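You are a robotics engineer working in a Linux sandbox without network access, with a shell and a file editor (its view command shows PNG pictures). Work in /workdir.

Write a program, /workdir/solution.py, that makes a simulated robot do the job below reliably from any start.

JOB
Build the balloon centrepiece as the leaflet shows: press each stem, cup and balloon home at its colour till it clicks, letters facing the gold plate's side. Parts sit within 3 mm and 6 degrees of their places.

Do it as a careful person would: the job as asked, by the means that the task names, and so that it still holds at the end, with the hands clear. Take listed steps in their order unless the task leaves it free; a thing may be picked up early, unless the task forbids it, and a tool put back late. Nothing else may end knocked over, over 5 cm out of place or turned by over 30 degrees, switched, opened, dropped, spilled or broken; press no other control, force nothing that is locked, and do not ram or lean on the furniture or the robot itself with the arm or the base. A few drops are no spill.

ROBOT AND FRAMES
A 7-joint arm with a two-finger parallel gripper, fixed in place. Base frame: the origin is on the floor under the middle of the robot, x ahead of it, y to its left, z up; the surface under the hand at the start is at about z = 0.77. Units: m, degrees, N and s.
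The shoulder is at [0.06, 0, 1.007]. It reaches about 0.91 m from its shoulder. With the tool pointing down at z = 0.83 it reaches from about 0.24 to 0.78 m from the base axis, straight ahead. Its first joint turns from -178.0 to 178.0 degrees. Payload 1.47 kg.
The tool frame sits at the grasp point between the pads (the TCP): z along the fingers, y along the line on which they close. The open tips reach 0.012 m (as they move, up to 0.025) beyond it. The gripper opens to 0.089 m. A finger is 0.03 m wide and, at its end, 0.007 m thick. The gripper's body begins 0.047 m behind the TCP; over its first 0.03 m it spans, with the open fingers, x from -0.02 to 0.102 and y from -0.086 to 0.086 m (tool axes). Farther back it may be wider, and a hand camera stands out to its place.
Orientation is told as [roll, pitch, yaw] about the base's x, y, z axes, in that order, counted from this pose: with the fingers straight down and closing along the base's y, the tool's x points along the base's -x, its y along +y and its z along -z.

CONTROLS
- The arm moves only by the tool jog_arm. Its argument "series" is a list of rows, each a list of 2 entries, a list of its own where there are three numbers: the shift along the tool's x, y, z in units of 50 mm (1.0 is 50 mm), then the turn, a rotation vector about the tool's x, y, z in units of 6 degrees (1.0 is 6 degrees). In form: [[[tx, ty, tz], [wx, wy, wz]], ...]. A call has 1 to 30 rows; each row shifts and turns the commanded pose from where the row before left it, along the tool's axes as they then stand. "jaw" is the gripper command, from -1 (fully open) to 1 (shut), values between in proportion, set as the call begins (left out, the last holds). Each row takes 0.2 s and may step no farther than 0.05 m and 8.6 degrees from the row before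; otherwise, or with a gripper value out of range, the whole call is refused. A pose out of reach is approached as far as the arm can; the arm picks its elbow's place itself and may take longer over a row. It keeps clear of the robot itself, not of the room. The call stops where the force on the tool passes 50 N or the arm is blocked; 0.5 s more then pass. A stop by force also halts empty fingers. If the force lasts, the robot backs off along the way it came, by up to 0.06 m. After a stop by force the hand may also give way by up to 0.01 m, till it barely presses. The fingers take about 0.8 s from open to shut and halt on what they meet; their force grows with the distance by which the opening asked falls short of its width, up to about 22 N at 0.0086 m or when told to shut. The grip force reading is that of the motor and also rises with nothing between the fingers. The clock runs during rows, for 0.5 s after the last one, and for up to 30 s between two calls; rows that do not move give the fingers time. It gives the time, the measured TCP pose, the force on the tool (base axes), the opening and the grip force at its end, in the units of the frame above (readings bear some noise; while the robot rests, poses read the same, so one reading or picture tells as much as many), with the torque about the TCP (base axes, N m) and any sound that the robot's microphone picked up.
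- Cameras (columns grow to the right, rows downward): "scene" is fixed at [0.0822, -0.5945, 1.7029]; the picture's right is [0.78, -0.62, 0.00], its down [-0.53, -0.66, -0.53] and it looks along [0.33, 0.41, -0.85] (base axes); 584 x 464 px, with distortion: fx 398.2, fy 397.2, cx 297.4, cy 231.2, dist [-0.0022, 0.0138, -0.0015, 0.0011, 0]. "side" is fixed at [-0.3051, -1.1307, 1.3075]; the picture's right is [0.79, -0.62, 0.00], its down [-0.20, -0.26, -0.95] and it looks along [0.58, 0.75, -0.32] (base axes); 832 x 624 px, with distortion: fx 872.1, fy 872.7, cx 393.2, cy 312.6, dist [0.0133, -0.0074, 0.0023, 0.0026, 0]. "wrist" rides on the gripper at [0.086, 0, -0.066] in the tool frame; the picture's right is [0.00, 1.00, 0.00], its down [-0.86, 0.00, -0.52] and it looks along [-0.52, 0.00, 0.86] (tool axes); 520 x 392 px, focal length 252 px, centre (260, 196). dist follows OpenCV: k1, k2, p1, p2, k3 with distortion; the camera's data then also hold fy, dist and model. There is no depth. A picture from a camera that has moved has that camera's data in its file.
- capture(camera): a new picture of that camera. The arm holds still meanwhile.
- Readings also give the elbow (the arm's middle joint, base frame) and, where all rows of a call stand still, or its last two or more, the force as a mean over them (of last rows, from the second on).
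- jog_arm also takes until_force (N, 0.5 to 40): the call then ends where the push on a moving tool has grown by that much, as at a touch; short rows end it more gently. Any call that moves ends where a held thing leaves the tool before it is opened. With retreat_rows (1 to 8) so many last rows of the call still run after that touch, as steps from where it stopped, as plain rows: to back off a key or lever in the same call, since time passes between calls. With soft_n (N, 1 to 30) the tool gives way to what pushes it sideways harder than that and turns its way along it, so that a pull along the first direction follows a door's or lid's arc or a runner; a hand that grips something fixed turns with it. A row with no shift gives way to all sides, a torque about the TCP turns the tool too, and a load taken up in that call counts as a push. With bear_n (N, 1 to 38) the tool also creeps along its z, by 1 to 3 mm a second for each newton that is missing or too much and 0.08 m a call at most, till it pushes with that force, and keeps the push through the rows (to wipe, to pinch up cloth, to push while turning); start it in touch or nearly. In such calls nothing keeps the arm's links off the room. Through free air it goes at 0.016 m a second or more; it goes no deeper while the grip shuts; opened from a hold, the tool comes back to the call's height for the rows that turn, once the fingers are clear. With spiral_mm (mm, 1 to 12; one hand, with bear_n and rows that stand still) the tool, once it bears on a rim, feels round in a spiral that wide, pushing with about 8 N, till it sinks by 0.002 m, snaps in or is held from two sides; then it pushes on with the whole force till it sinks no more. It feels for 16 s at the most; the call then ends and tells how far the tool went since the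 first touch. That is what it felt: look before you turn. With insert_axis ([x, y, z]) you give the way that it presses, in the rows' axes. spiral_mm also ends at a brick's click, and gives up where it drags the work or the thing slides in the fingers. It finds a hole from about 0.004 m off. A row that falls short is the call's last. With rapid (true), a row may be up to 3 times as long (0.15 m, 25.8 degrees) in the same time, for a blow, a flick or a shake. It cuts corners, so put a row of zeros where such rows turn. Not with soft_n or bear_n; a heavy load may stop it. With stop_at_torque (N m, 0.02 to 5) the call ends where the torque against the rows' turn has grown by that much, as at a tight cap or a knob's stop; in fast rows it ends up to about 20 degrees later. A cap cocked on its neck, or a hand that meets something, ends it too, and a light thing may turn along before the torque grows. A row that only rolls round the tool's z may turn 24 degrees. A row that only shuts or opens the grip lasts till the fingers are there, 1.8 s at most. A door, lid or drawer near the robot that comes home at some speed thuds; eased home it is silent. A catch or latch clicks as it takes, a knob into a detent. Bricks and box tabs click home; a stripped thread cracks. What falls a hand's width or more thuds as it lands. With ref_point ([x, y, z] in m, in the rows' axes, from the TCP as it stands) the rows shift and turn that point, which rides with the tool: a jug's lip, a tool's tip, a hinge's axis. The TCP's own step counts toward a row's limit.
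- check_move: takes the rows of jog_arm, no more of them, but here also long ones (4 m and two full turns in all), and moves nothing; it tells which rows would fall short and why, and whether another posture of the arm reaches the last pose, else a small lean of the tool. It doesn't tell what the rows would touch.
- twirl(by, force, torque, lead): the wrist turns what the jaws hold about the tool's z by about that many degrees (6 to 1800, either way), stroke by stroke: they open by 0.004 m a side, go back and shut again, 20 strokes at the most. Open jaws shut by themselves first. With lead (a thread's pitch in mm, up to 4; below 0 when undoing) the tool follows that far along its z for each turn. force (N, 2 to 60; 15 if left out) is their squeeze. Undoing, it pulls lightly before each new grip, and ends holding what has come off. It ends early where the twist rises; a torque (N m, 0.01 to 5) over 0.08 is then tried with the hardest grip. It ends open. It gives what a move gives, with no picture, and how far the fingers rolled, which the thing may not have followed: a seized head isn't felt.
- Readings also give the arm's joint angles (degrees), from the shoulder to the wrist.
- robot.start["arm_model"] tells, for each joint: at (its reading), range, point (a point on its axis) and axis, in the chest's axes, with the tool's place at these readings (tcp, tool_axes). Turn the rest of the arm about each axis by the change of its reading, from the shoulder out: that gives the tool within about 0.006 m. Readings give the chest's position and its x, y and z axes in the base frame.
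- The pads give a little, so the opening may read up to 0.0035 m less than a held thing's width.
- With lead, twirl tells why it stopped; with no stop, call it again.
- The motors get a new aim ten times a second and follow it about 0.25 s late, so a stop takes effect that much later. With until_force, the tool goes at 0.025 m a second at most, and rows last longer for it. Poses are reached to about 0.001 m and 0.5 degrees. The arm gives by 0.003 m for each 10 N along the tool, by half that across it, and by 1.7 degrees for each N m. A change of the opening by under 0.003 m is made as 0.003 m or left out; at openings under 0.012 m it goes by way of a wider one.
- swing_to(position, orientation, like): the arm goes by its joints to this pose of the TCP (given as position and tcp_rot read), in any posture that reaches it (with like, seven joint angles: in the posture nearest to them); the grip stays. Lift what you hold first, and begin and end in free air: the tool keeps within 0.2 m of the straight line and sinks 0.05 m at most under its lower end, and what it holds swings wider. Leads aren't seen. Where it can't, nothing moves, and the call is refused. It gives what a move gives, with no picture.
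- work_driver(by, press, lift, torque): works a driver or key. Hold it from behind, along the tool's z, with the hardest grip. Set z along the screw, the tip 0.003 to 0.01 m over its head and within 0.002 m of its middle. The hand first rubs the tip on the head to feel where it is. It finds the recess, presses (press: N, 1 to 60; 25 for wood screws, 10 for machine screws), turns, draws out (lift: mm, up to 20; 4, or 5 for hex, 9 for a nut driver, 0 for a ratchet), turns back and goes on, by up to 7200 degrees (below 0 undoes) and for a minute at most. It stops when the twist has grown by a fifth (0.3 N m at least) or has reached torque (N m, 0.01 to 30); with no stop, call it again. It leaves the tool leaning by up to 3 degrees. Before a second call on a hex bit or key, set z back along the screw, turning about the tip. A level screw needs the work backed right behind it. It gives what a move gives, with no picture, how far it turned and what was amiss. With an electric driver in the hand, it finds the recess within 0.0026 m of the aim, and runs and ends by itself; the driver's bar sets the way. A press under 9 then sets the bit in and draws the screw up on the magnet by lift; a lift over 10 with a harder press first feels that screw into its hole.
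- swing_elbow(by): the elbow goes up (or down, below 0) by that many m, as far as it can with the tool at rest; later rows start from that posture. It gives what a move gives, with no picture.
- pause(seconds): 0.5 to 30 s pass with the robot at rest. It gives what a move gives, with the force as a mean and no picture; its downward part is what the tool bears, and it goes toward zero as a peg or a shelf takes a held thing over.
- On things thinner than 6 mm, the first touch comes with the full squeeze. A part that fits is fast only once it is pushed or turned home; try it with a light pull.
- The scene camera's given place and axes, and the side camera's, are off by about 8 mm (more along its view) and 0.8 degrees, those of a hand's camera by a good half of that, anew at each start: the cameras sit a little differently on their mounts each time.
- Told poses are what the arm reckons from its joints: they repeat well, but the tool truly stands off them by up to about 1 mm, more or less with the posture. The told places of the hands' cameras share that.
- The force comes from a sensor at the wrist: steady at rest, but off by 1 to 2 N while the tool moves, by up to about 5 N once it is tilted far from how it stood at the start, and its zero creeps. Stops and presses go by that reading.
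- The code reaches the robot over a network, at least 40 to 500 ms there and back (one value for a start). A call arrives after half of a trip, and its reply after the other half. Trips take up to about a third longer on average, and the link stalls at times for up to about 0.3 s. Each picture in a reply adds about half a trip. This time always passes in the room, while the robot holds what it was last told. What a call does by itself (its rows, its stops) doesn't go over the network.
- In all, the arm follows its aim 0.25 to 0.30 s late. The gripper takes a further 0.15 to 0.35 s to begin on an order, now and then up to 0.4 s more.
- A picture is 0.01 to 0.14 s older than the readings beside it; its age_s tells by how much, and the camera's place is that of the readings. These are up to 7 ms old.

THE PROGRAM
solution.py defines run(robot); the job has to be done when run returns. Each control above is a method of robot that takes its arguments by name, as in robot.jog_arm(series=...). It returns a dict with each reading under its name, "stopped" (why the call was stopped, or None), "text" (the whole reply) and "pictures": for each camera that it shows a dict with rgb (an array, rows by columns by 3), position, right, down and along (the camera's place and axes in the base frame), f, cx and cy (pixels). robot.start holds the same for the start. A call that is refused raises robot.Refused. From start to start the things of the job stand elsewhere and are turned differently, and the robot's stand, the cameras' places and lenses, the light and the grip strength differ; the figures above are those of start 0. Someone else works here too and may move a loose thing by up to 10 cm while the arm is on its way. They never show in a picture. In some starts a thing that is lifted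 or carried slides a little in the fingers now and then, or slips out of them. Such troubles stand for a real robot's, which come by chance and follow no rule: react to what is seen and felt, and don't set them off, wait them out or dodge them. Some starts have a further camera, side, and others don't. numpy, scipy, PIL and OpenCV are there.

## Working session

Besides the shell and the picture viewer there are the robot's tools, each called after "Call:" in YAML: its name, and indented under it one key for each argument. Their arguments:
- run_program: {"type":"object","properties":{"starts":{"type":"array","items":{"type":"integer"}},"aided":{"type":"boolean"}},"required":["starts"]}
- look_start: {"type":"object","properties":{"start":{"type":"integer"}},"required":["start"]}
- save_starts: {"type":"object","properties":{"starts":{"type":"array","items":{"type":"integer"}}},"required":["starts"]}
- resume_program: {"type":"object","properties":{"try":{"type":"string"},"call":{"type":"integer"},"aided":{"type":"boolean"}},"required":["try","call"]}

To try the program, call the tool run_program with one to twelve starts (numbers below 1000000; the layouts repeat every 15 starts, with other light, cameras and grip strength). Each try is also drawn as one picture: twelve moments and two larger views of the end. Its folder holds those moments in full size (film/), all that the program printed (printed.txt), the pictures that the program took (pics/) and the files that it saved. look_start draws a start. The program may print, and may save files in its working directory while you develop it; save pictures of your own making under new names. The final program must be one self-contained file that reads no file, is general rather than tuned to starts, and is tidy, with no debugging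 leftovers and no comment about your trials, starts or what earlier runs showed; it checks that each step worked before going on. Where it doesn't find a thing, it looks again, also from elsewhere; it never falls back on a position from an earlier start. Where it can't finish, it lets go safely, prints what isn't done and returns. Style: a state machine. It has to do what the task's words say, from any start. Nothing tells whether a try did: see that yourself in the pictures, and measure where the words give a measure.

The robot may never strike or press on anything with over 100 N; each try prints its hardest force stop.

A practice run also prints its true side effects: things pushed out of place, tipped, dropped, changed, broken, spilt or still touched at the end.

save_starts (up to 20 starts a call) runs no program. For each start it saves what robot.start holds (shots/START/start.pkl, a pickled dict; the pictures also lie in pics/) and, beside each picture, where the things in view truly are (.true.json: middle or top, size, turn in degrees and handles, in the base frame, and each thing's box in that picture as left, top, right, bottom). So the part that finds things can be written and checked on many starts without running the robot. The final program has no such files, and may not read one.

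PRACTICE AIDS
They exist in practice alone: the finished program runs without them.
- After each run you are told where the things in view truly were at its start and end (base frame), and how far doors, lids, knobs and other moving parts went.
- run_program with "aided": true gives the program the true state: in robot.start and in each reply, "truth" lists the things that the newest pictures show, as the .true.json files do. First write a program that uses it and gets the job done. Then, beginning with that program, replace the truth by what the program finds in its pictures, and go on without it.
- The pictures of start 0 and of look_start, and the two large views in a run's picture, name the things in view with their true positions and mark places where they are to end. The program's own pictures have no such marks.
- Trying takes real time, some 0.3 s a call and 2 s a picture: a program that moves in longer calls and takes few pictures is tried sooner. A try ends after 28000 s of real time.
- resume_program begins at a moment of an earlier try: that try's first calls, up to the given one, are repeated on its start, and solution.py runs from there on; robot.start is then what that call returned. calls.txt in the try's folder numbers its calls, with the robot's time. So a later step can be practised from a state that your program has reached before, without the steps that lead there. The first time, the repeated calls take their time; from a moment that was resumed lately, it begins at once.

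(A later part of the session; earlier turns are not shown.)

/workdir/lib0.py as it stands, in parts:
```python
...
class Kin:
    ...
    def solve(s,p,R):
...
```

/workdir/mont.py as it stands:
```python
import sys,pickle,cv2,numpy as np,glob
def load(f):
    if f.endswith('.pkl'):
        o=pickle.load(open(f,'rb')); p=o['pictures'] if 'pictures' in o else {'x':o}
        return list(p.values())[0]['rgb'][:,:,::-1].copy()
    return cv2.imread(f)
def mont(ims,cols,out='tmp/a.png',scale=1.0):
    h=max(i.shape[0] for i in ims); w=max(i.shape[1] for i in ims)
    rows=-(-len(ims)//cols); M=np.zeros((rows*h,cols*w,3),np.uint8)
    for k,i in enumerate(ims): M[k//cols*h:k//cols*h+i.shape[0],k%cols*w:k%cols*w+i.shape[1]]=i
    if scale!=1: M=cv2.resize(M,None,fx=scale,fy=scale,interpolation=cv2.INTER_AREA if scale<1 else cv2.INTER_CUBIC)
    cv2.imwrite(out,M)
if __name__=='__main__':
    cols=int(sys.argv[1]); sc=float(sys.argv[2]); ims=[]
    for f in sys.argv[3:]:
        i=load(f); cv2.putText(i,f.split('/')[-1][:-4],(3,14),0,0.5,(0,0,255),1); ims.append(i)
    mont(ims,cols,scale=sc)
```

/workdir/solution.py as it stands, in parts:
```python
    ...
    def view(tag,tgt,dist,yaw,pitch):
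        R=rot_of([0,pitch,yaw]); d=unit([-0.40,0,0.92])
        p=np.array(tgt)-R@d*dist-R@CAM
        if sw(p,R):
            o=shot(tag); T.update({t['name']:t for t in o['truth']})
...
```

View /workdir/tmp/a.png

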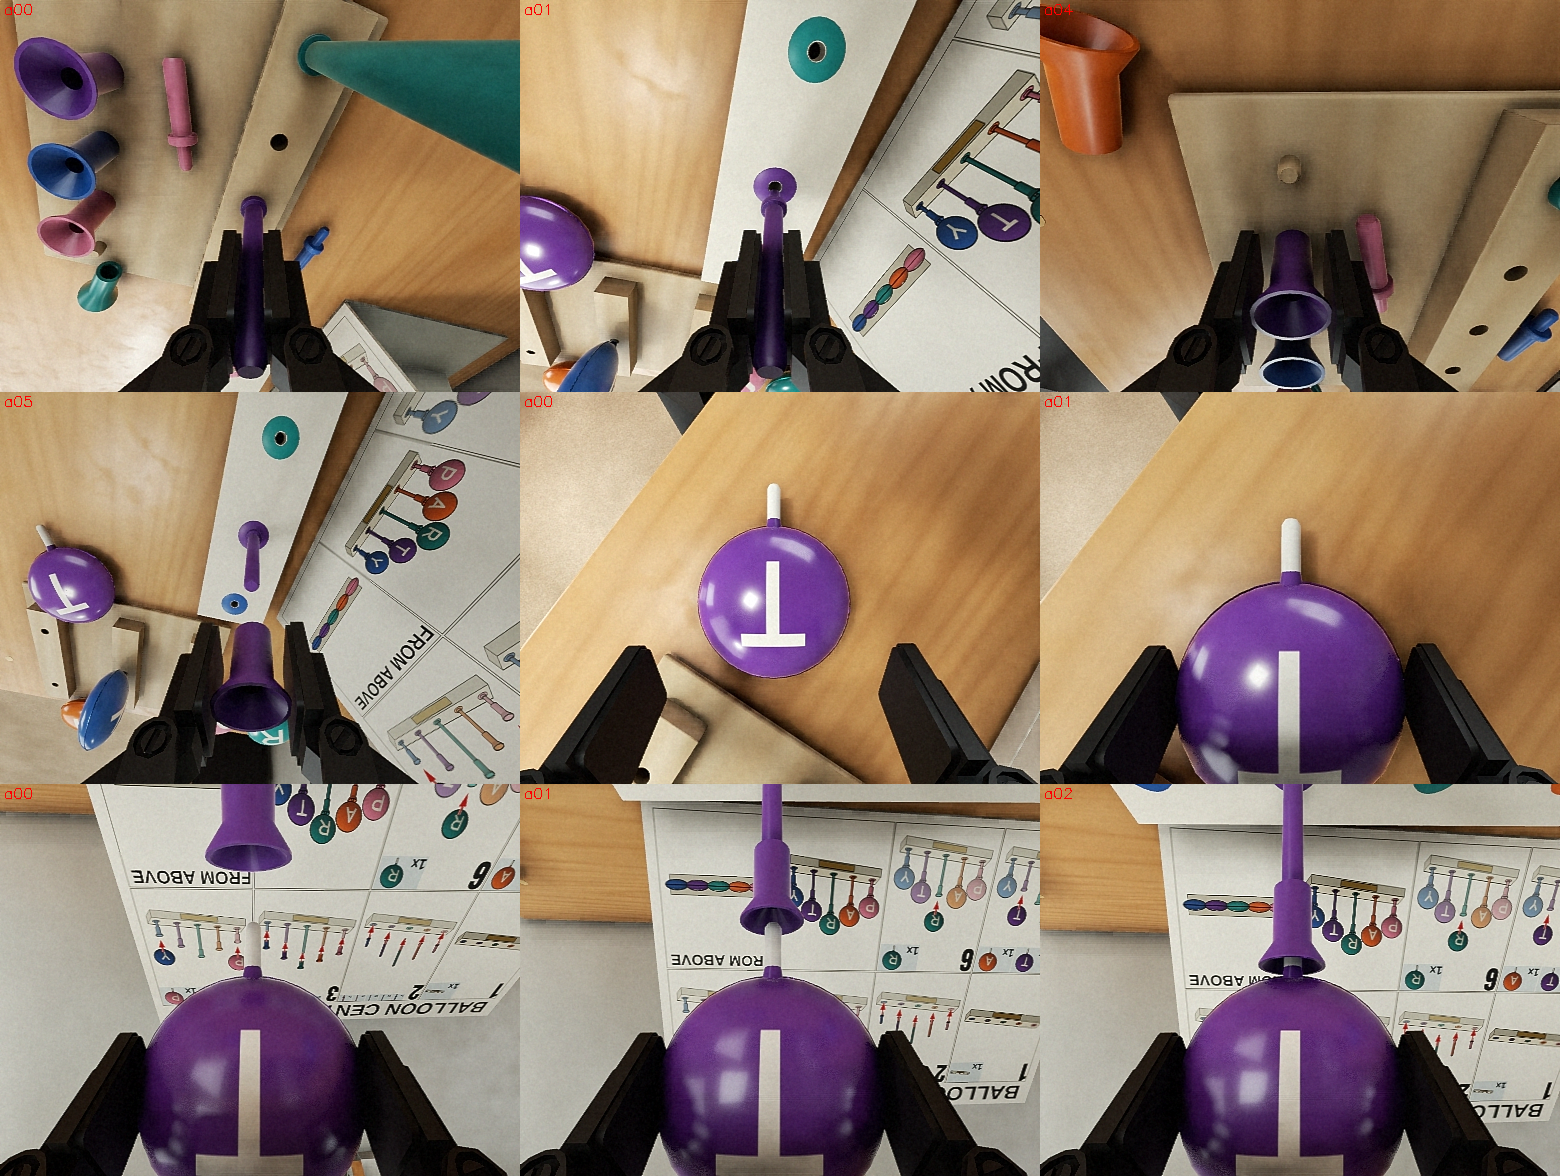

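```bash
mkdir -p /workdir/src; cd /workdir; cat > src/10_base.py <<'E'
"""Builds the balloon centrepiece: five stems, five cups and five balloons, each pressed home at its colour.

Everything is found with the wrist camera by fitting the parts' outlines to its pictures.  Grasps and
paths are chosen against a model of the arm and of the things on the table, and a state machine takes
each part through picking, seating, pressing and checking.  Lengths are in metres, angles in radians,
and poses are 4 x 4 matrices.
"""
import enum
import heapq
import itertools

import cv2
import numpy as np
from numpy.linalg import norm
from scipy import ndimage
from scipy.spatial.transform import Rotation

# ---------------------------------------------------------------------------------------------------
# Geometry
# ---------------------------------------------------------------------------------------------------

MM, DEG = 0.001, np.pi / 180
EX, EY, UP = np.eye(3)


def unit(v):
    v = np.asarray(v, float)
    return v / np.maximum(norm(v, axis=-1, keepdims=True), 1e-12)


def pose(rotation=np.eye(3), place=(0, 0, 0)):
    rotation, place = np.asarray(rotation, float), np.asarray(place, float)
    T = np.zeros(np.broadcast_shapes(rotation.shape[:-2], place.shape[:-1]) + (4, 4))
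    T[..., :3, :3], T[..., :3, 3], T[..., 3, 3] = rotation, place, 1
    return T


def shift(place):
    return pose(place=place)


def turn(axis, angle=1.0):
    vector = np.asarray(axis, float) * np.asarray(angle, float)[..., None]
    return pose(Rotation.from_rotvec(vector.reshape(-1, 3)).as_matrix().reshape(vector.shape + (3,)))


def aimed(z, y, place=(0, 0, 0)):
    """The pose whose z axis is z and whose y axis lies as near to y as it can."""
    z = unit(z)
    x = unit(np.cross(y, z))
    return pose(np.stack(np.broadcast_arrays(x, np.cross(z, x), z), -1), place)


def inverse(T):
    back = np.swapaxes(T[..., :3, :3], -1, -2)
    return pose(back, -(back @ T[..., :3, 3:])[..., 0])


def moved(T, points):
    return points @ np.swapaxes(T[..., :3, :3], -1, -2) + T[..., None, :3, 3]


def rotvec(T):
    return Rotation.from_matrix(T[..., :3, :3]).as_rotvec()


def nudged(T, step):
    """T after a shift and a turn (six numbers) in its own axes."""
    return T @ shift(step[:3]) @ turn(step[3:])


def offset(T, other):
    """The step that nudges T to the other pose."""
    between = inverse(T) @ other
    return np.r_[between[:3, 3], rotvec(between)]


def angle_between(a, b):
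    return np.arccos(np.clip(np.sum(unit(a) * unit(b), -1), -1, 1))


def circle(count):
    angles = np.arange(count) * 2 * np.pi / count
    return np.c_[np.cos(angles), np.sin(angles), np.zeros(count)]


def directions(count):
    """Unit vectors spread evenly over the sphere."""
    z = 1 - (2 * np.arange(count) + 1) / count
    angles = np.arange(count) * np.pi * (3 - np.sqrt(5))
    return np.c_[np.sqrt(1 - z * z) * np.cos(angles), np.sqrt(1 - z * z) * np.sin(angles), z]


def grid(*axes):
    return np.stack(np.meshgrid(*axes, indexing="ij"), -1).reshape(-1, len(axes))


def spread(place, angle):
    """The covariance of a pose with these standard deviations."""
    return np.diag(np.r_[np.ones(3) * place, np.ones(3) * angle] ** 2)

E
cat > src/20_parts.py <<'E'

# ---------------------------------------------------------------------------------------------------
# The kit.  A part's z axis runs from its foot to its top and its origin is where it is gripped best:
# the middle of a stem's shaft, of a cup's rim, or of a balloon.  A balloon is thin along its y axis.
# ---------------------------------------------------------------------------------------------------

PINK, ORANGE, TEAL, PURPLE, BLUE, WHITE, DARK, OTHER = range(8)
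COLOURS = ("pink", "orange", "teal", "purple", "blue")
WEIGHT_SIZE = np.array([0.36, 0.072, 0.034])
HOLE_PITCH, DISC_RADIUS = 0.078, 0.0133
STEM_LENGTHS = (0.055, 0.100, 0.145, 0.100, 0.055)
CUP_LENGTH, BALLOON_DROP = 0.036, 0.066
LENS = np.array([0.042, 0.018, 0.042])
STROKE = 0.006
LETTERS = ((), (), (), (), ())


def rings(*profile):
    """The corners of a convex turned piece, from (height, radius) pairs."""
    return np.vstack([circle(32) * radius * 1.003 + UP * height for height, radius in profile])


class Shape:
    """Convex pieces with their colours; a balloon also has a lens and a letter on each face."""

    def __init__(self, pieces, lens=None, strokes=()):
        self.pieces, self.lens, self.strokes = pieces, lens, strokes


def stem_shape(colour, p=(3.5, 15, 7.5, 19, 5.0, 0, 0)):
    p = np.array(p) * MM
    top = STEM_LENGTHS[colour] / 2
    foot = -top
    return Shape([(rings((foot + p[5], p[0] - MM), (foot + p[5] + 1.5 * MM, p[0]), (foot + p[1], p[0])), colour),
                  (rings((foot + p[1], p[2]), (foot + p[3], p[2])), colour),
                  (rings((foot + p[3], p[4]), (top + p[6] - 1.5 * MM, p[4]), (top + p[6], p[4] - MM)), colour)])


def cup_shape(colour, p=(9, 11, 14.5, 1, 36, 9)):
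    p = np.array(p) * MM
    return Shape([(rings((-p[4], p[0]), (-p[1], p[5])), colour),
                  (rings((-p[1], p[5]), (-p[3], p[2]), (0, p[2])), colour)])


def balloon_shape(colour, p=(42, 18, 42, 3.5, 66, 47, 3.5, 4.5)):
    p = np.array(p) * MM
    return Shape([(rings((-p[4], p[3] - MM), (-p[4] + 1.5 * MM, p[3]), (-p[5], p[3])), WHITE),
                  (rings((-p[5], p[6]), (-0.041, p[7])), colour)], (p[:3], colour), LETTERS[colour])


def hole(colour):
    return EX * (colour - 2) * HOLE_PITCH


def weight_shape(r=DISC_RADIUS):
    return Shape([(rings((0, r)) + hole(colour), colour) for colour in range(5)])

E
cat > src/30_vision.py <<'E'

# ---------------------------------------------------------------------------------------------------
# Pictures and outline fitting
# ---------------------------------------------------------------------------------------------------

class Camera:
    """What all wrist pictures share: how the camera truly sits on its mount, and its white balance."""

    def __init__(self):
        self.mount, self.gains = np.eye(4), np.ones(3, np.float32)


class View:
    def __init__(self, picture, camera):
        self.camera, self.raw = camera, picture["rgb"]
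        self.told = aimed(picture["along"], picture["down"], picture["position"])
        self.focal, self.centre = picture["f"], np.array([picture["cx"], picture["cy"]])
        self.size = self.raw.shape[1::-1]
        self.classify()

    def classify(self):
        self.rgb = self.raw.astype(np.float32) / 255 * self.camera.gains
        hue, saturation, value = cv2.split(cv2.cvtColor(cv2.GaussianBlur(self.rgb, (0, 0), 0.6), cv2.COLOR_RGB2HSV))
        chroma = saturation * value
        label = np.full(hue.shape, OTHER, np.uint8)
        label[(saturation < 0.22) & (value > 0.3)] = WHITE
        label[(value <= 0.3) & (chroma < 0.07)] = DARK
        coloured = chroma > 0.06
        label[coloured & ((hue > 312) | (hue < 4)) & (saturation > 0.2) & (value > 0.22)] = PINK
        label[coloured & (hue > 6) & (hue < 30) & (saturation > 0.68 + np.maximum(hue - 20, 0) * 0.018)] = ORANGE
        label[coloured & (hue > 140) & (hue < 196) & (saturation > 0.3)] = TEAL
        label[coloured & (hue > 250) & (hue < 308) & (saturation > 0.3)] = PURPLE
        label[coloured & (hue > 199) & (hue < 240) & (saturation > 0.3)] = BLUE
        self.label = label

    @property
    def pose(self):
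        return self.told @ self.camera.mount

    def pixels(self, local):
        return local[..., :2] / np.maximum(local[..., 2:], 0.01) * self.focal + self.centre

    def project(self, points):
        return self.pixels(moved(inverse(self.pose), points))

    def inside(self, pixels, border=0):
        return np.all((pixels >= border) & (pixels <= np.array(self.size) - 1 - border), -1)

    def labels_at(self, pixels):
        at = np.clip(np.rint(pixels).astype(int), 0, np.array(self.size) - 1)
        return np.where(self.inside(pixels), self.label[at[..., 1], at[..., 0]], DARK)

    def on_level(self, pixels, height):
        """Where the rays through these pixels meet a level plane."""
        T = self.pose
        rays = np.c_[(pixels - self.centre) / self.focal, np.ones(len(pixels))] @ T[:3, :3].T
        return T[:3, 3] + rays * ((height - T[2, 3]) / rays[:, 2:])


def outline(shape, to_view, view):
    """Points of the shape on its visible outline, with their outward picture normals and colours."""
    pieces = list(shape.pieces)
    if shape.lens:
        radii, colour = shape.lens
        eye = inverse(to_view)[:3, 3] / radii
        rim = circle(64) @ aimed(eye, [0.3, 0.5, 0.8])[:3, :3].T * np.sqrt(max(1 - 1 / (eye @ eye), 0))
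        pieces.append(((rim + eye / (eye @ eye)) * radii, colour))
    hulls = []
    for corners, colour in pieces:
        local = moved(to_view, corners)
        pixels = view.pixels(local)
        if local[:, 2].min() < 0.02 or not view.inside(pixels).any():
            continue
        order = cv2.convexHull(pixels.astype(np.float32), returnPoints=False)[:, 0]
        if len(order) < 3:
            continue
        after = np.roll(order, -1)
        sides = pixels[after] - pixels[order]
        lengths = np.maximum(norm(sides, axis=1), 1e-6)
        normals = sides[:, ::-1] * [1, -1] / lengths[:, None]
        ends = np.cumsum(lengths)
        step = max(1.5, ends[-1] / 110)
        along = np.arange(step / 2, ends[-1], step)
        side = np.searchsorted(ends, along)
        part = 1 - (ends[side] - along) / lengths[side]
        near, far = local[order[side], 2], local[after[side], 2]
        part = (part * near / (part * near + (1 - part) * far))[:, None]
        points = corners[order[side]] * (1 - part) + corners[after[side]] * part
        hulls.append((points, normals[side], colour, normals, np.sum(normals * pixels[order], 1)))
    found = [(np.zeros((0, 3)), np.zeros((0, 2)), np.zeros(0, int))]
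    for hull in hulls:
        points, normals, colour = hull[:3]
        pixels = view.pixels(moved(to_view, points))
        keep = view.inside(pixels, 3)
        for other in hulls:
            if other is not hull:
                keep &= np.max(pixels @ other[3].T - other[4], 1) > 0.7
        found.append((points[keep], normals[keep], np.full(keep.sum(), colour)))
    return [np.concatenate(column) for column in zip(*found)]


def find_edges(view, pixels, normals, colours, reach):
    """How far along each normal the colour ends (NaN where it does not), and where dark things hide it."""
    steps = np.arange(-np.ceil(reach) - 2, np.ceil(reach) + 2.1, 0.5)
    line = (pixels[:, None] + steps[:, None] * normals[:, None]).astype(np.float32)
    rgb = cv2.remap(view.rgb, line, None, cv2.INTER_CUBIC, borderMode=cv2.BORDER_REPLICATE)
    label = cv2.remap(view.label, line, None, cv2.INTER_NEAREST, borderValue=DARK)
    slope = norm(rgb[:, 2:] - rgb[:, :-2], axis=2)
    before, peak, after = slope[:, 2:-4], slope[:, 3:-3], slope[:, 4:-2]
    own = label == colours[:, None]
    ends = (own[:, :-8] | own[:, 1:-7] | own[:, 2:-6]) & ~own[:, 8:] & (label[:, 8:] != DARK)
    steps = steps[4:-4]
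    merit = np.sqrt(peak) * ends * (peak >= before) * (peak >= after) / (1 + (steps / reach) ** 2 * 3)
    at = np.arange(len(pixels)), merit.argmax(1)
    fine = 0.25 * (after[at] - before[at]) / np.maximum(2 * peak[at] - before[at] - after[at], 1e-6)
    middle = label.shape[1] // 2
    return np.where(merit[at] > 0.1, steps[at[1]] + fine, np.nan), label[:, middle + 4] == DARK


def equations(shape, T, view, reach):
    """Normal equations for steps of the shape's pose and of the camera's mount, from one view.

    Also gives how many outline points are in sight and how many of them lie on a matching edge.
    """
    to_view = inverse(view.pose) @ T
    points, normals, colours = outline(shape, to_view, view)
    if len(points) < 6:
        return np.zeros((12, 12)), np.zeros(12), np.zeros(2)
    local = moved(to_view, points)
    reach = np.clip(reach * view.focal / np.median(local[:, 2]), 2, 40)
    gaps, hidden = find_edges(view, view.pixels(local), normals, colours, reach)
    weights = np.nan_to_num(np.maximum(1 - (gaps / (reach + 0.5)) ** 2, 0) ** 2 / (1 + (3 * gaps / reach) ** 2))
    gaps = np.nan_to_num(gaps, nan=99)
    matched = np.abs(gaps) < 1.3
    pull = np.c_[normals, -np.sum(normals * local[:, :2], 1) / local[:, 2]] * view.focal / local[:, 2:]
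    own = pull @ to_view[:3, :3]
    # The last three columns take up what all edges of one picture share: a bias and a small shift.
    rows = np.c_[own, np.cross(points, own), -pull, -np.cross(local, pull), np.ones(len(pull)), normals]
    weighted = rows.T * weights / 0.7 ** 2
    H, g = weighted @ rows, weighted @ gaps
    shared = H[:12, 12:] @ np.linalg.inv(H[12:, 12:] + np.diag(1 / np.array([0.25, 0.3, 0.3]) ** 2))
    counts = np.array([np.sum(matched | ~hidden), matched.sum()])
    return H[:12, :12] - shared @ H[12:, :12], g[:12] - shared @ g[12:], counts


def fit(shape, guess, covariance, views, reach):
    """The pose that suits both the guess and the views: (pose, covariance, matched share of the outline)."""
    T, prior = guess, np.linalg.inv(covariance)
    for reach in reach * np.array([1, 1, 0.7, 0.5, 0.35, 0.25, 0.15, 0, 0]):
        H, g, counts = (sum(column) for column in zip(*(equations(shape, T, view, reach) for view in views)))
        H = H[:6, :6] + prior
        T = nudged(T, np.linalg.solve(H, g[:6] + prior @ offset(T, guess)))
    return T, np.linalg.inv(H), counts[1] / max(counts[0], 20)


def calibrate(camera, bodies, views, reach):
    """Fits the camera's mount together with the poses of bodies, given as (shape, guess, covariance)."""
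    poses = [guess for _, guess, _ in bodies]
    mount_prior = np.linalg.inv(spread(10 * MM, 1 * DEG))
    for reach in reach * np.array([1, 1, 0.7, 0.5, 0.3, 0.15, 0, 0]):
        H_mount, g_mount, links = mount_prior.copy(), mount_prior @ offset(camera.mount, np.eye(4)), []
        for (shape, guess, covariance), T in zip(bodies, poses):
            H, g, _ = (sum(column) for column in zip(*(equations(shape, T, view, reach) for view in views)))
            prior = np.linalg.inv(covariance)
            link = np.linalg.solve(H[:6, :6] + prior, np.c_[H[:6, 6:], g[:6] + prior @ offset(T, guess)])
            H_mount += H[6:, 6:] - H[6:, :6] @ link[:, :6]
            g_mount += g[6:] - H[6:, :6] @ link[:, 6]
            links.append(link)
        step = np.linalg.solve(H_mount, g_mount)
        camera.mount = nudged(camera.mount, step)
        poses = [nudged(T, link[:, 6] - link[:, :6] @ step) for T, link in zip(poses, links)]
    camera.cov = np.linalg.inv(H_mount)
    return poses

E
cat > build.sh <<'E'
#!/bin/sh
cd /workdir; cat src/[0-9]*.py > ${1:-dev.py}
E
chmod +x build.sh; ./build.sh
cat > dv.py <<'E'
# development helpers
import pickle,glob,sys,time
from dev import *
np.set_printoptions(precision=2,suppress=True,linewidth=200)
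def load_views(pattern,camera):
    vs=[]
    for f in sorted(glob.glob(pattern),key=lambda s:s[-6:]):
        o=pickle.load(open(f,'rb'))
        if 'pictures' in o and 'wrist' in o['pictures'] and 'pose' in o:
            v=View(o['pictures']['wrist'],camera); v.name=f.split('/')[-1][:-4]; v.o=o; vs.append(v)
    return vs
def draw(view,items,scale=3,crop=None,labels=False):
    im=(np.clip(view.rgb,0,1)*255).astype(np.uint8)[:,:,::-1]
    if labels: im=np.array([[180,105,255],[0,120,255],[160,160,0],[160,0,120],[255,60,0],[255,255,255],[0,0,0],[110,130,130]],np.uint8)[view.label]
    im=cv2.resize(np.ascontiguousarray(im),None,fx=scale,fy=scale,interpolation=cv2.INTER_CUBIC if not labels else cv2.INTER_NEAREST)
    for shape,T in items:
        tv=inverse(view.pose)@T; P,N,C=outline(shape,tv,view)
        if len(P):
            for u in view.pixels(moved(tv,P)):
                cv2.circle(im,tuple(np.rint((u+.5)*scale-.5).astype(int).tolist()),0 if scale<3 else 1,(0,255,0),-1)
    if crop is not None:
        c=((view.project(crop[0][None])[0]+.5)*scale).astype(int); h=crop[1]
        im=cv2.copyMakeBorder(im,h,h,h,h,0); c=np.clip(c,0,[im.shape[1]-2*h-1,im.shape[0]-2*h-1]); im=im[c[1]:c[1]+2*h,c[0]:c[0]+2*h].copy()
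    return im
def truth_axes(t):
    """candidate rotations from yaw (heading of local x) and tilt"""
    return t['centre'],t['yaw'],t['tilt']
def weight_pose(T):
    t=T['balloon weight']; return shift(np.array(t['centre'])+UP*0.017)@turn(UP,t['yaw']*DEG)
E
cat > tmp/t1.py <<'E'
import sys; sys.path.insert(0,'/workdir')
from dv import *
for s in (0,1,2,4,6,8,10,12,14):
  for zs in (20*MM,0.3*MM):
    cam=Camera()
    if s: vs=load_views(f'runs/012_start{s}/[hwsb][0-9]*.pkl',cam); T=pickle.load(open(f'runs/012_start{s}/T.pkl','rb'))
    else: vs=load_views('runs/004_start0/[wsb][0-9]*.pkl',cam); T={t['name']:t for t in vs[0].o['truth']}
    W=weight_pose(T); t0=time.time()
    Wf,=calibrate(cam,[(weight_shape(),W,spread([.02,.02,zs],[.001,.001,.05]))],vs,0.014)
    o=offset(np.eye(4),cam.mount)
    gaps=[]
    for v in vs:
        tv=inverse(v.pose)@Wf;P,N,C=outline(weight_shape(),tv,v)
        if len(P)>20:
            g,h=find_edges(v,v.pixels(moved(tv,P)),N,C,2); gaps.append(g)
    g=np.concatenate(gaps)
    print(s,o[:3]*1e3,o[3:]/DEG,'sd',np.sqrt(np.diag(cam.cov))[:3]*1e3,'dW',(Wf[:3,3]-W[:3,3])*1e3,'gap %.2f %.2f found %.2f'%(np.nanmean(g),np.nanstd(g),np.isfinite(g).mean()),'%.1fs'%(time.time()-t0))
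E
python3 tmp/t1.py
```

```text
0 [ 3.85  0.11 12.42] [-0.62  0.01  0.5 ] sd [0.16 0.22 0.45] dW [ 0.26 -1.14 -0.82] gap 0.40 0.35 found 0.86 0.2s
0 [ 3.83  0.31 11.83] [-0.62  0.01  0.5 ] sd [0.16 0.17 0.24] dW [ 0.23 -1.14 -0.19] gap 0.41 0.36 found 0.86 0.2s
1 [-0.88 -0.84  0.32] [ 0.08  0.29 -0.42] sd [0.22 0.31 0.32] dW [ 0.97  0.08 -0.01] gap 0.27 0.28 found 0.89 0.2s
1 [-0.88 -0.84  0.31] [ 0.08  0.29 -0.42] sd [0.22 0.3  0.22] dW [ 0.97  0.08 -0.  ] gap 0.27 0.28 found 0.89 0.2s
2 [-5.06  1.37 -3.79] [-0.68  0.1  -0.13] sd [0.22 0.3  0.29] dW [ 0.83  0.61 -0.38] gap 0.08 0.25 found 0.91 0.2s
2 [-5.04  1.44 -3.99] [-0.68  0.09 -0.13] sd [0.22 0.29 0.21] dW [ 0.79  0.6  -0.16] gap 0.08 0.26 found 0.90 0.2s
4 [ 0.18 -3.75 -0.21] [-0.4   0.02 -0.03] sd [0.22 0.34 0.3 ] dW [-0.09 -0.04 -0.23] gap 0.22 0.29 found 0.94 0.2s
4 [ 0.19 -3.69 -0.35] [-0.39  0.02 -0.03] sd [0.22 0.32 0.22] dW [-0.12 -0.04 -0.09] gap 0.22 0.30 found 0.94 0.2s
6 [ 2.96 -1.68 -3.49] [-0.45 -0.03  0.24] sd [0.22 0.29 0.29] dW [-0.67  0.5  -0.47] gap -0.10 0.28 found 0.91 0.2s
6 [ 2.96 -1.58 -3.71] [-0.45 -0.03  0.24] sd [0.22 0.28 0.21] dW [-0.72  0.51 -0.22] gap -0.10 0.28 found 0.91 0.2s
8 [ 2.39  0.04 -1.29] [-0.25  0.33  0.23] sd [0.22 0.32 0.3 ] dW [ 0.1   0.38 -0.37] gap 0.24 0.29 found 0.84 0.2s
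8 [ 2.4   0.08 -1.49] [-0.25  0.33  0.23] sd [0.22 0.31 0.22] dW [ 0.06  0.38 -0.15] gap 0.24 0.29 found 0.84 0.2s
10 [-3.32  1.15  2.8 ] [-0.11 -0.06 -0.63] sd [0.21 0.3  0.3 ] dW [ 0.34  0.71 -0.25] gap 0.19 0.27 found 0.92 0.2s
10 [-3.32  1.23  2.65] [-0.1  -0.06 -0.63] sd [0.21 0.29 0.22] dW [ 0.32  0.7  -0.1 ] gap 0.19 0.27 found 0.92 0.2s
12 [ 0.58  2.58 -5.55] [-0.41  0.13  0.38] sd [0.21 0.31 0.29] dW [ 0.01  0.13 -0.43] gap 0.25 0.25 found 0.95 0.2s
12 [ 0.58  2.65 -5.78] [-0.4   0.13  0.38] sd [0.21 0.3  0.21] dW [-0.03  0.12 -0.18] gap 0.25 0.26 found 0.95 0.2s
14 [ 0.98 -5.2  -0.92] [0.18 0.13 0.29] sd [0.21 0.29 0.29] dW [-0.11 -0.79 -0.6 ] gap 0.15 0.25 found 0.90 0.2s
14 [ 0.99 -5.08 -1.24] [0.18 0.13 0.29] sd [0.21 0.28 0.21] dW [-0.17 -0.8  -0.26] gap 0.15 0.26 found 0.90 0.2s
```

```bash
cd /workdir; sed -i 's/0.078, 0.0133/0.078, 0.0135/' src/20_parts.py; ./build.sh; cat > tmp/t2.py <<'E'
import sys; sys.path.insert(0,'/workdir')
from dv import *
from mont import mont
cam=Camera(); vs=load_views('runs/004_start0/[wsb][0-9]*.pkl',cam); T={t['name']:t for t in vs[0].o['truth']}
W,=calibrate(cam,[(weight_shape(),weight_pose(T),spread([.02,.02,.02],[.001,.001,.05]))],vs,0.014)
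np.save('tmp/mount0.npy',cam.mount)
v6=load_views('runs/006_start0/a*.pkl',cam); v10=load_views('runs/010_start0/a*.pkl',cam); v11=load_views('runs/011_start0/a*.pkl',cam)
def best(shape,c,off,views,tilt=None):
    out=[]
    for d in directions(60):
        if tilt is not None and abs(np.arccos(d[2])/DEG-tilt)>20: continue
        G=aimed(d,[0.01,0.02,1] if abs(d[2])<.9 else EX,np.array(c)+d*off)
        out.append(fit(shape,G,spread(.004,[.4,.4,.3]),views,0.006))
    return max(out,key=lambda r:r[2])
ims=[]
S=[v for v in vs if v.name[0]=='s']
for name,shape,off,views,show in (('pink balloon stem',stem_shape(PINK),0,S+[v6[0]],[v6[0]]),('orange balloon cup',cup_shape(ORANGE),.018,S+[v6[4]],[v6[4]]),('purple balloon cup',cup_shape(PURPLE),.018,S+[v6[0]],[v6[0]]),('purple foil balloon',balloon_shape(PURPLE),.012,[v for v in vs if v.name[0]=='b']+v10[:2],v10[:2])):
    t=[x for v in vs for x in v.o['truth'] if x['name']==name][0]
    P,C,sc=best(shape,t['centre'],off,views,t['tilt']); print(name,sc,(P[:3,3]-P[:3,2]*off-t['centre'])*1e3,np.arccos(P[2,2])/DEG,t['tilt'])
    for v in show: ims.append(draw(v,[(shape,P)],6 if 'foil' not in name else 3,(P[:3,3]-P[:3,2]*off*(1 if 'foil' not in name else 2.5),250)))
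v=v11[2]; print([t for t in v.o['truth'] if 'purple' in t['name']])
t=[t for t in v.o['truth'] if 'purple balloon cup' in t['name']][0]
P,C,sc=best(cup_shape(PURPLE),t['centre'],.018,v11[:3],0); print(sc,(P[:3,3]-P[:3,2]*.018-t['centre'])*1e3)
ims.append(draw(v11[1],[(cup_shape(PURPLE),P)],4,(P[:3,3]-P[:3,2]*.018,250)))
mont(ims,3)
E
python3 tmp/t2.py
```

```text
pink balloon stem 0.972972972972973 [-0.02 -0.34 -1.08] 94.48253343692106 94
orange balloon cup 0.7690802348336595 [ 0.07 -1.25 -1.  ] 81.65533197465096 81
purple balloon cup 0.6569200779727096 [ 0.51 -0.99 -1.19] 0.7620800500877924 0
purple foil balloon 0.681 [ 0.   -1.38  0.12] 78.44112393013798 78
[{'name': 'purple balloon stem', 'centre': [0.509, -0.154, 0.839], 'size': [0.015, 0.015, 0.1], 'yaw': -89.0, 'tilt': 0, 'foot_top_z': [0.789, 0.889]}, {'name': 'purple balloon cup', 'centre': [0.509, -0.154, 0.895], 'size': [0.029, 0.029, 0.036], 'yaw': -70.0, 'tilt': 0, 'foot_top_z': [0.877, 0.913]}, {'name': 'purple foil balloon', 'centre': [0.509, -0.154, 0.948], 'size': [0.084, 0.036, 0.108], 'yaw': -85.0, 'tilt': 0, 'foot_top_z': [0.893, 1.002]}]
0.5299760191846523 [ 1.52  0.11 -0.74]
```

View /workdir/tmp/a.png

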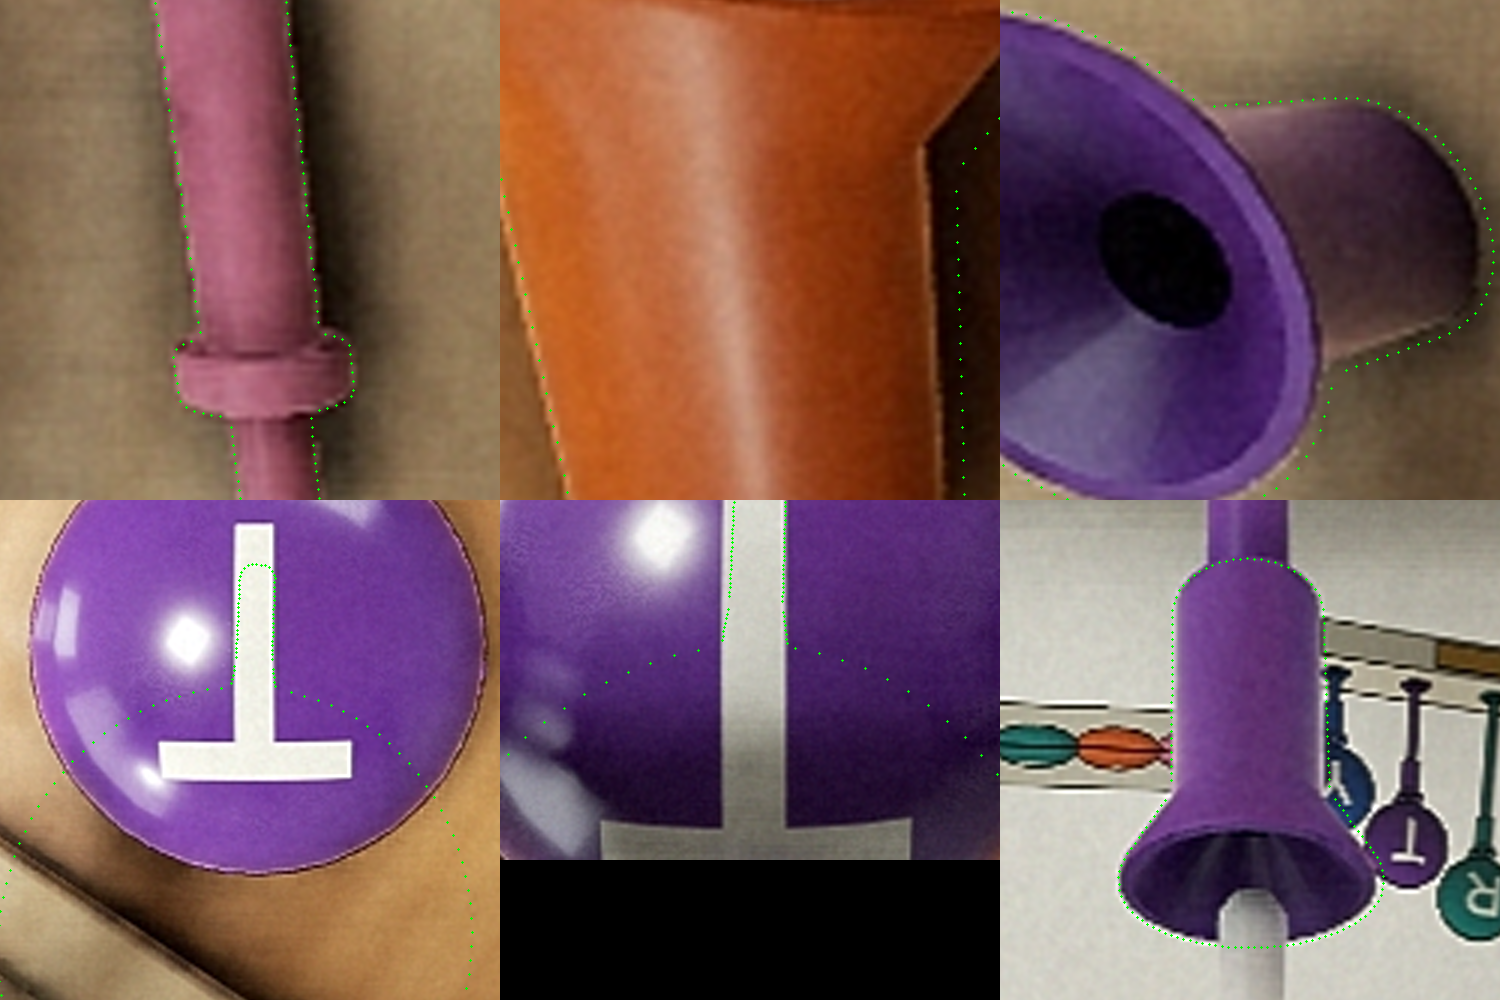

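```bash
cd /workdir; cat >> dv.py <<'E'
STARTS=(0,1,2,4,6,8,10,12,14)
def load_start(s,calib=True):
    cam=Camera()
    if s: vs=load_views(f'/workdir/runs/012_start{s}/[hwsb][0-9]*.pkl',cam); T=pickle.load(open(f'/workdir/runs/012_start{s}/T.pkl','rb'))
    else:
        vs=load_views('/workdir/runs/004_start0/[wsb][0-9]*.pkl',cam); T={t['name']:t for v in vs for t in v.o['truth']}
    W=None
    if calib: W,=calibrate(cam,[(weight_shape(),weight_pose(T),spread([.02,.02,.002],[.001,.001,.05]))],vs,0.014)
    return cam,vs,T,W
def truth_guesses(t,off):
    # local x has heading yaw; z has the given tilt
    out=[]; y=t['yaw']*DEG
    for el in np.arange(-85,86,5)*DEG:
        x=np.array([np.cos(y)*np.cos(el),np.sin(y)*np.cos(el),np.sin(el)])
        u=unit(UP-x*x[2]); v=np.cross(x,u); c=np.cos(t['tilt']*DEG)/u[2]
        if abs(c)>1.001: continue
        for sg in (1,-1):
            z=u*c+v*sg*np.sqrt(max(0,1-c*c)); out.append(pose(np.c_[x,np.cross(z,x),z],np.array(t['centre'])+z*off))
    return out
E
cat > tmp/t3.py <<'E'
import sys; sys.path.insert(0,'/workdir')
from dv import *
res={}
for s in STARTS:
    cam,vs,T,W=load_start(s)
    for c,cn in enumerate(COLOURS):
        for kind,nm,shape,off in (('stem','balloon stem',stem_shape(c),0),('cup','balloon cup',cup_shape(c,(8.5,11,14.2,1,36,8.5)),.018),('balloon','foil balloon',balloon_shape(c),.012)):
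            t=T.get(f'{cn} {nm}')
            if t is None: continue
            use=[v for v in vs if v.name[0]==('b' if kind=='balloon' else 's')][:4]
            Gs=truth_guesses(t,off)
            sc=[sum(equations(shape,G,v,0.0)[2] for v in use)[1] for G in Gs]
            r=max((fit(shape,Gs[i],spread(.003,[.2,.2,.2]),use,0.005) for i in np.argsort(sc)[::-1][:3]),key=lambda r:r[2])
            P=r[0]; res[s,kind,c]=(P,r[2],t)
    print(s,' '.join('%s%d:%.2f/%.1f'%(k[1][0],k[2],v[1],norm(v[0][:3,3]-v[0][:3,2]*dict(stem=0,cup=.018,balloon=.012)[k[1]]-v[2]['centre'])*1e3) for k,v in res.items() if k[0]==s))
pickle.dump(res,open('tmp/poses.pkl','wb'))
E
time python3 tmp/t3.py
```

```text
0 s0:0.95/1.3 c0:0.69/0.9 b0:0.95/1.0 s1:0.90/2.0 c1:0.79/1.3 b1:0.69/0.8 s2:0.83/1.0 c2:0.64/1.4 b2:0.96/2.2 s3:0.81/1.2 c3:0.83/1.2 b3:0.93/1.7 s4:0.83/1.4 c4:0.78/1.1 b4:0.59/1.4
1 s0:0.94/0.2 c0:0.88/1.1 b0:0.94/1.4 s1:0.79/0.2 c1:0.96/0.9 b1:0.77/0.6 s2:0.90/1.0 c2:0.74/1.5 b2:0.97/1.0 s3:0.95/0.7 c3:0.81/2.6 b3:0.79/1.1 s4:0.92/1.1 c4:0.82/2.8 b4:0.70/0.7
2 s0:0.90/1.5 c0:0.94/1.1 b0:0.81/4.5 s1:0.94/1.1 c1:0.93/1.6 b1:0.60/1.9 s2:0.96/1.4 c2:0.85/1.4 b2:0.94/3.3 s3:0.95/1.4 c3:0.82/1.5 b3:0.40/3.6 s4:1.00/2.0 c4:0.65/1.9 b4:0.25/3.9
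4 s0:0.88/2.0 c0:0.84/1.5 b0:0.79/0.7 s1:0.86/1.0 c1:0.90/1.3 b1:0.72/1.0 s2:0.94/1.7 c2:0.75/2.2 b2:0.95/1.8 s3:0.90/1.8 c3:0.81/2.0 b3:0.85/1.4 s4:0.99/2.0 c4:0.77/3.6 b4:0.83/1.4
6 s0:0.92/0.5 c0:0.92/0.6 b0:0.80/1.2 s1:0.93/1.2 c1:0.45/0.4 b1:0.80/0.5 s2:0.89/0.6 c2:0.76/1.0 b2:0.79/2.2 s3:0.96/0.9 c3:0.76/2.2 b3:0.71/2.2 s4:0.88/0.2 c4:0.71/3.2 b4:0.88/1.3
8 s0:0.95/1.7 c0:0.91/2.2 b0:0.97/1.4 s1:0.94/1.1 c1:0.83/1.2 b1:0.64/1.2 s2:0.97/0.8 c2:0.95/1.9 b2:0.85/1.6 s3:0.96/1.3 c3:0.86/1.2 b3:0.92/0.8 s4:0.95/1.3 c4:0.80/1.9 b4:0.98/1.4
10 s0:1.00/0.6 c0:0.98/0.6 b0:0.87/2.0 s1:0.88/2.1 c1:0.93/1.4 b1:0.74/2.2 s2:0.95/1.3 c2:0.88/0.9 b2:0.77/2.3 s3:0.95/1.7 c3:0.92/2.5 b3:0.87/1.1 s4:0.95/1.4 c4:0.76/2.4 b4:0.84/2.9
12 s0:0.91/1.1 c0:0.83/0.9 b0:0.84/1.4 s1:0.89/1.7 c1:0.92/1.2 b1:0.71/0.6 s2:0.96/0.9 c2:0.82/1.0 b2:0.96/1.7 s3:0.91/1.9 c3:0.86/1.4 b3:0.85/1.2 s4:0.99/1.3 c4:0.81/1.8 b4:0.85/1.3
14 s0:0.88/1.0 c0:0.83/0.7 b0:0.72/1.6 s1:0.85/0.8 c1:0.77/1.1 b1:0.73/1.5 s2:0.91/0.6 c2:0.67/2.4 b2:0.72/1.6 s3:0.86/1.0 c3:0.79/1.0 b3:0.92/1.3 s4:0.91/1.0 c4:0.84/1.7 b4:0.83/2.4
real	0m22.429s
user	0m22.104s
sys	0m0.225s
```

```bash
cd /workdir; cat > tmp/t4.py <<'E'
import sys; sys.path.insert(0,'/workdir')
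from dv import *
res=pickle.load(open('tmp/poses.pkl','rb'))
data={s:load_start(s) for s in STARTS}
def sdf(shape,T,v,uv):
    tv=inverse(v.pose)@T; pieces=list(shape.pieces)
    if shape.lens:
        radii,_=shape.lens; eye=inverse(tv)[:3,3]/radii
        rim=circle(64)@aimed(eye,[.3,.5,.8])[:3,:3].T*np.sqrt(1-1/(eye@eye)); pieces.append(((rim+eye/(eye@eye))*radii,0))
    D=[]
    for c,_ in pieces:
        px=v.pixels(moved(tv,c)); o=cv2.convexHull(px.astype(np.float32),returnPoints=False)[:,0]; sd=px[np.roll(o,-1)]-px[o]; n=unit(sd[:,::-1]*[1,-1])
        D.append(np.max(uv@n.T-np.sum(n*px[o],1),1))
    return np.min(D,0)
for kind,mk,p,fixed in (('stem',stem_shape,[3.5,15,7.5,19,5,0,0],[5]),('cup',cup_shape,[8.5,11,14.2,1,36,8.5],[]),('balloon',balloon_shape,[42,18,42,3.5,66,47,3.5,4.5],[])):
    p=np.array(p,float); poses={k:v[0] for k,v in res.items() if k[1]==kind and v[1]>0.7}
    for it in range(3):
        n=len(p); H=np.eye(n+1)*0.3; g=np.zeros(n+1); allr=[]
        for i in fixed: H[i,i]=1e9
        for k in poses:
            s,_,c=k; use=[v for v in data[s][1] if v.name[0] in ('b' if kind=='balloon' else 's')]
            if kind=='stem' and abs(poses[k][2,2])>0.9: continue
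            shape=mk(c,p); T=poses[k]=fit(shape,poses[k],spread(.003,[.2,.2,.2]),use,0.002)[0]
            Hk=np.zeros((n+7,n+7)); gk=np.zeros(n+7)
            for v in use:
                tv=inverse(v.pose)@T; P,N,C=outline(shape,tv,v)
                if len(P)<10: continue
                px=v.pixels(moved(tv,P)); gap,_=find_edges(v,px,N,C,2.5); ok=np.isfinite(gap)
                if ok.sum()<10: continue
                uv=(px+N*gap[:,None])[ok]; r=sdf(shape,T,v,uv)
                J=[(sdf(mk(c,p+0.1*e),T,v,uv)-r)/0.1 for e in np.eye(n)]+[np.ones(len(r))]+[(sdf(shape,nudged(T,e*np.r_[[1e-4]*3,[2e-3]*3]),v,uv)-r)/0.1 for e in np.eye(6)]+[N[ok,0],N[ok,1]]
                J=np.array(J).T; w=1/(1+(r/0.7)**2); A=J.T@(J*w[:,None])/.25; b=-J.T@(w*r)/.25
                S=A[:-2,-2:]@np.linalg.inv(A[-2:,-2:]+np.eye(2)*2); Hk+=A[:-2,:-2]-S@A[-2:,:-2]; gk+=b[:-2]-S@b[-2:]; allr.append(r)
            S=Hk[:n+1,n+1:]@np.linalg.inv(Hk[n+1:,n+1:]+np.eye(6)*0.1); H+=Hk[:n+1,:n+1]-S@Hk[n+1:,:n+1]; g+=gk[:n+1]-S@gk[n+1:]
        d=np.linalg.solve(H,g); p+=d[:n]; print(kind,p,'bias px',-d[n].round(2),'rms',np.concatenate(allr).std().round(2))
    for k in poses: res[k]=(poses[k],)+res[k][1:]
pickle.dump(res,open('tmp/poses2.pkl','wb'))
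E
time python3 tmp/t4.py
```

```text
stem [ 3.64 15.03  7.44 19.36  5.04 -0.    0.05] bias px -0.19 rms 0.45
stem [ 3.69 15.01  7.4  19.52  5.06  0.   -0.02] bias px -0.19 rms 0.44
stem [ 3.71 15.01  7.38 19.61  5.08  0.   -0.04] bias px -0.2 rms 0.43
cup [ 8.58 10.57 14.12  1.18 36.31  8.96] bias px -0.28 rms 0.53
cup [ 8.6  10.32 14.06  1.13 36.28  9.06] bias px -0.24 rms 0.5
cup [ 8.6  10.23 14.05  1.17 36.33  9.14] bias px -0.25 rms 0.51
balloon [42.1  18.04 42.12  3.68 66.05 46.23  3.52  4.74] bias px -0.08 rms 0.63
balloon [42.17 18.08 42.19  3.72 66.05 44.91  3.8   4.89] bias px -0.09 rms 0.62
balloon [42.2  18.09 42.21  3.72 66.03 45.27  3.93  4.57] bias px -0.08 rms 0.61
real	0m15.900s
user	0m14.924s
sys	0m0.974s
```

```bash
cd /workdir; cat > tmp/t5.py <<'E'
import sys; sys.path.insert(0,'/workdir')
from dv import *
from mont import mont
res=pickle.load(open('tmp/poses2.pkl','rb'))
data={s:load_start(s) for s in STARTS}
ims=[]
g=np.arange(-42,42.01,0.2)*MM
for c in range(5):
  acc=[np.zeros((len(g),len(g),3)) for _ in range(2)]; wt=[np.zeros((len(g),len(g),1))+1e-9 for _ in range(2)]
  for (s,kind,cc),(T,sc,t) in res.items():
    if kind!='balloon' or cc!=c or sc<0.7 or t['tilt']<60: continue
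    for v in data[s][1]:
        if v.name[0]!='b': continue
        eye=moved(inverse(T),v.pose[None,:3,3])[0]; face=np.sign(eye[1])
        if abs(unit(eye)[1])<0.7: continue
        U,Wv=np.meshgrid(g,-g); Y=np.sqrt(np.maximum(1-(U**2+Wv**2)/.042**2,0))*.018
        P=np.stack([-face*U,face*Y,Wv],-1).reshape(-1,3)
        px=v.project(moved(T,P)).reshape(len(g),len(g),2).astype(np.float32)
        i=int(face>0); w=1/norm(eye)**2; acc[i]+=w*cv2.remap(v.rgb,px,None,cv2.INTER_CUBIC); wt[i]+=w
  print(c,wt[0].max().round(),wt[1].max().round())
  im=(np.clip((acc[0]+acc[1])/(wt[0]+wt[1]),0,1)*255).astype(np.uint8)[:,:,::-1].copy()
  for k in range(-30,31,10):
      cv2.line(im,(210+5*k,0),(210+5*k,420),(0,0,0) if k else (0,0,255),1); cv2.line(im,(0,210+5*k),(420,210+5*k),(0,0,0) if k else (0,0,255),1)
  np.save(f'tmp/letter{c}.npy',(acc[0]+acc[1])/(wt[0]+wt[1]))
  ims.append(im)
mont(ims,3,scale=1.2)
E
time python3 tmp/t5.py
```

```text
0 0.0 86.0
1 0.0 161.0
2 39.0 127.0
3 157.0 39.0
4 31.0 36.0
real	0m3.550s
user	0m4.008s
sys	0m0.770s
```

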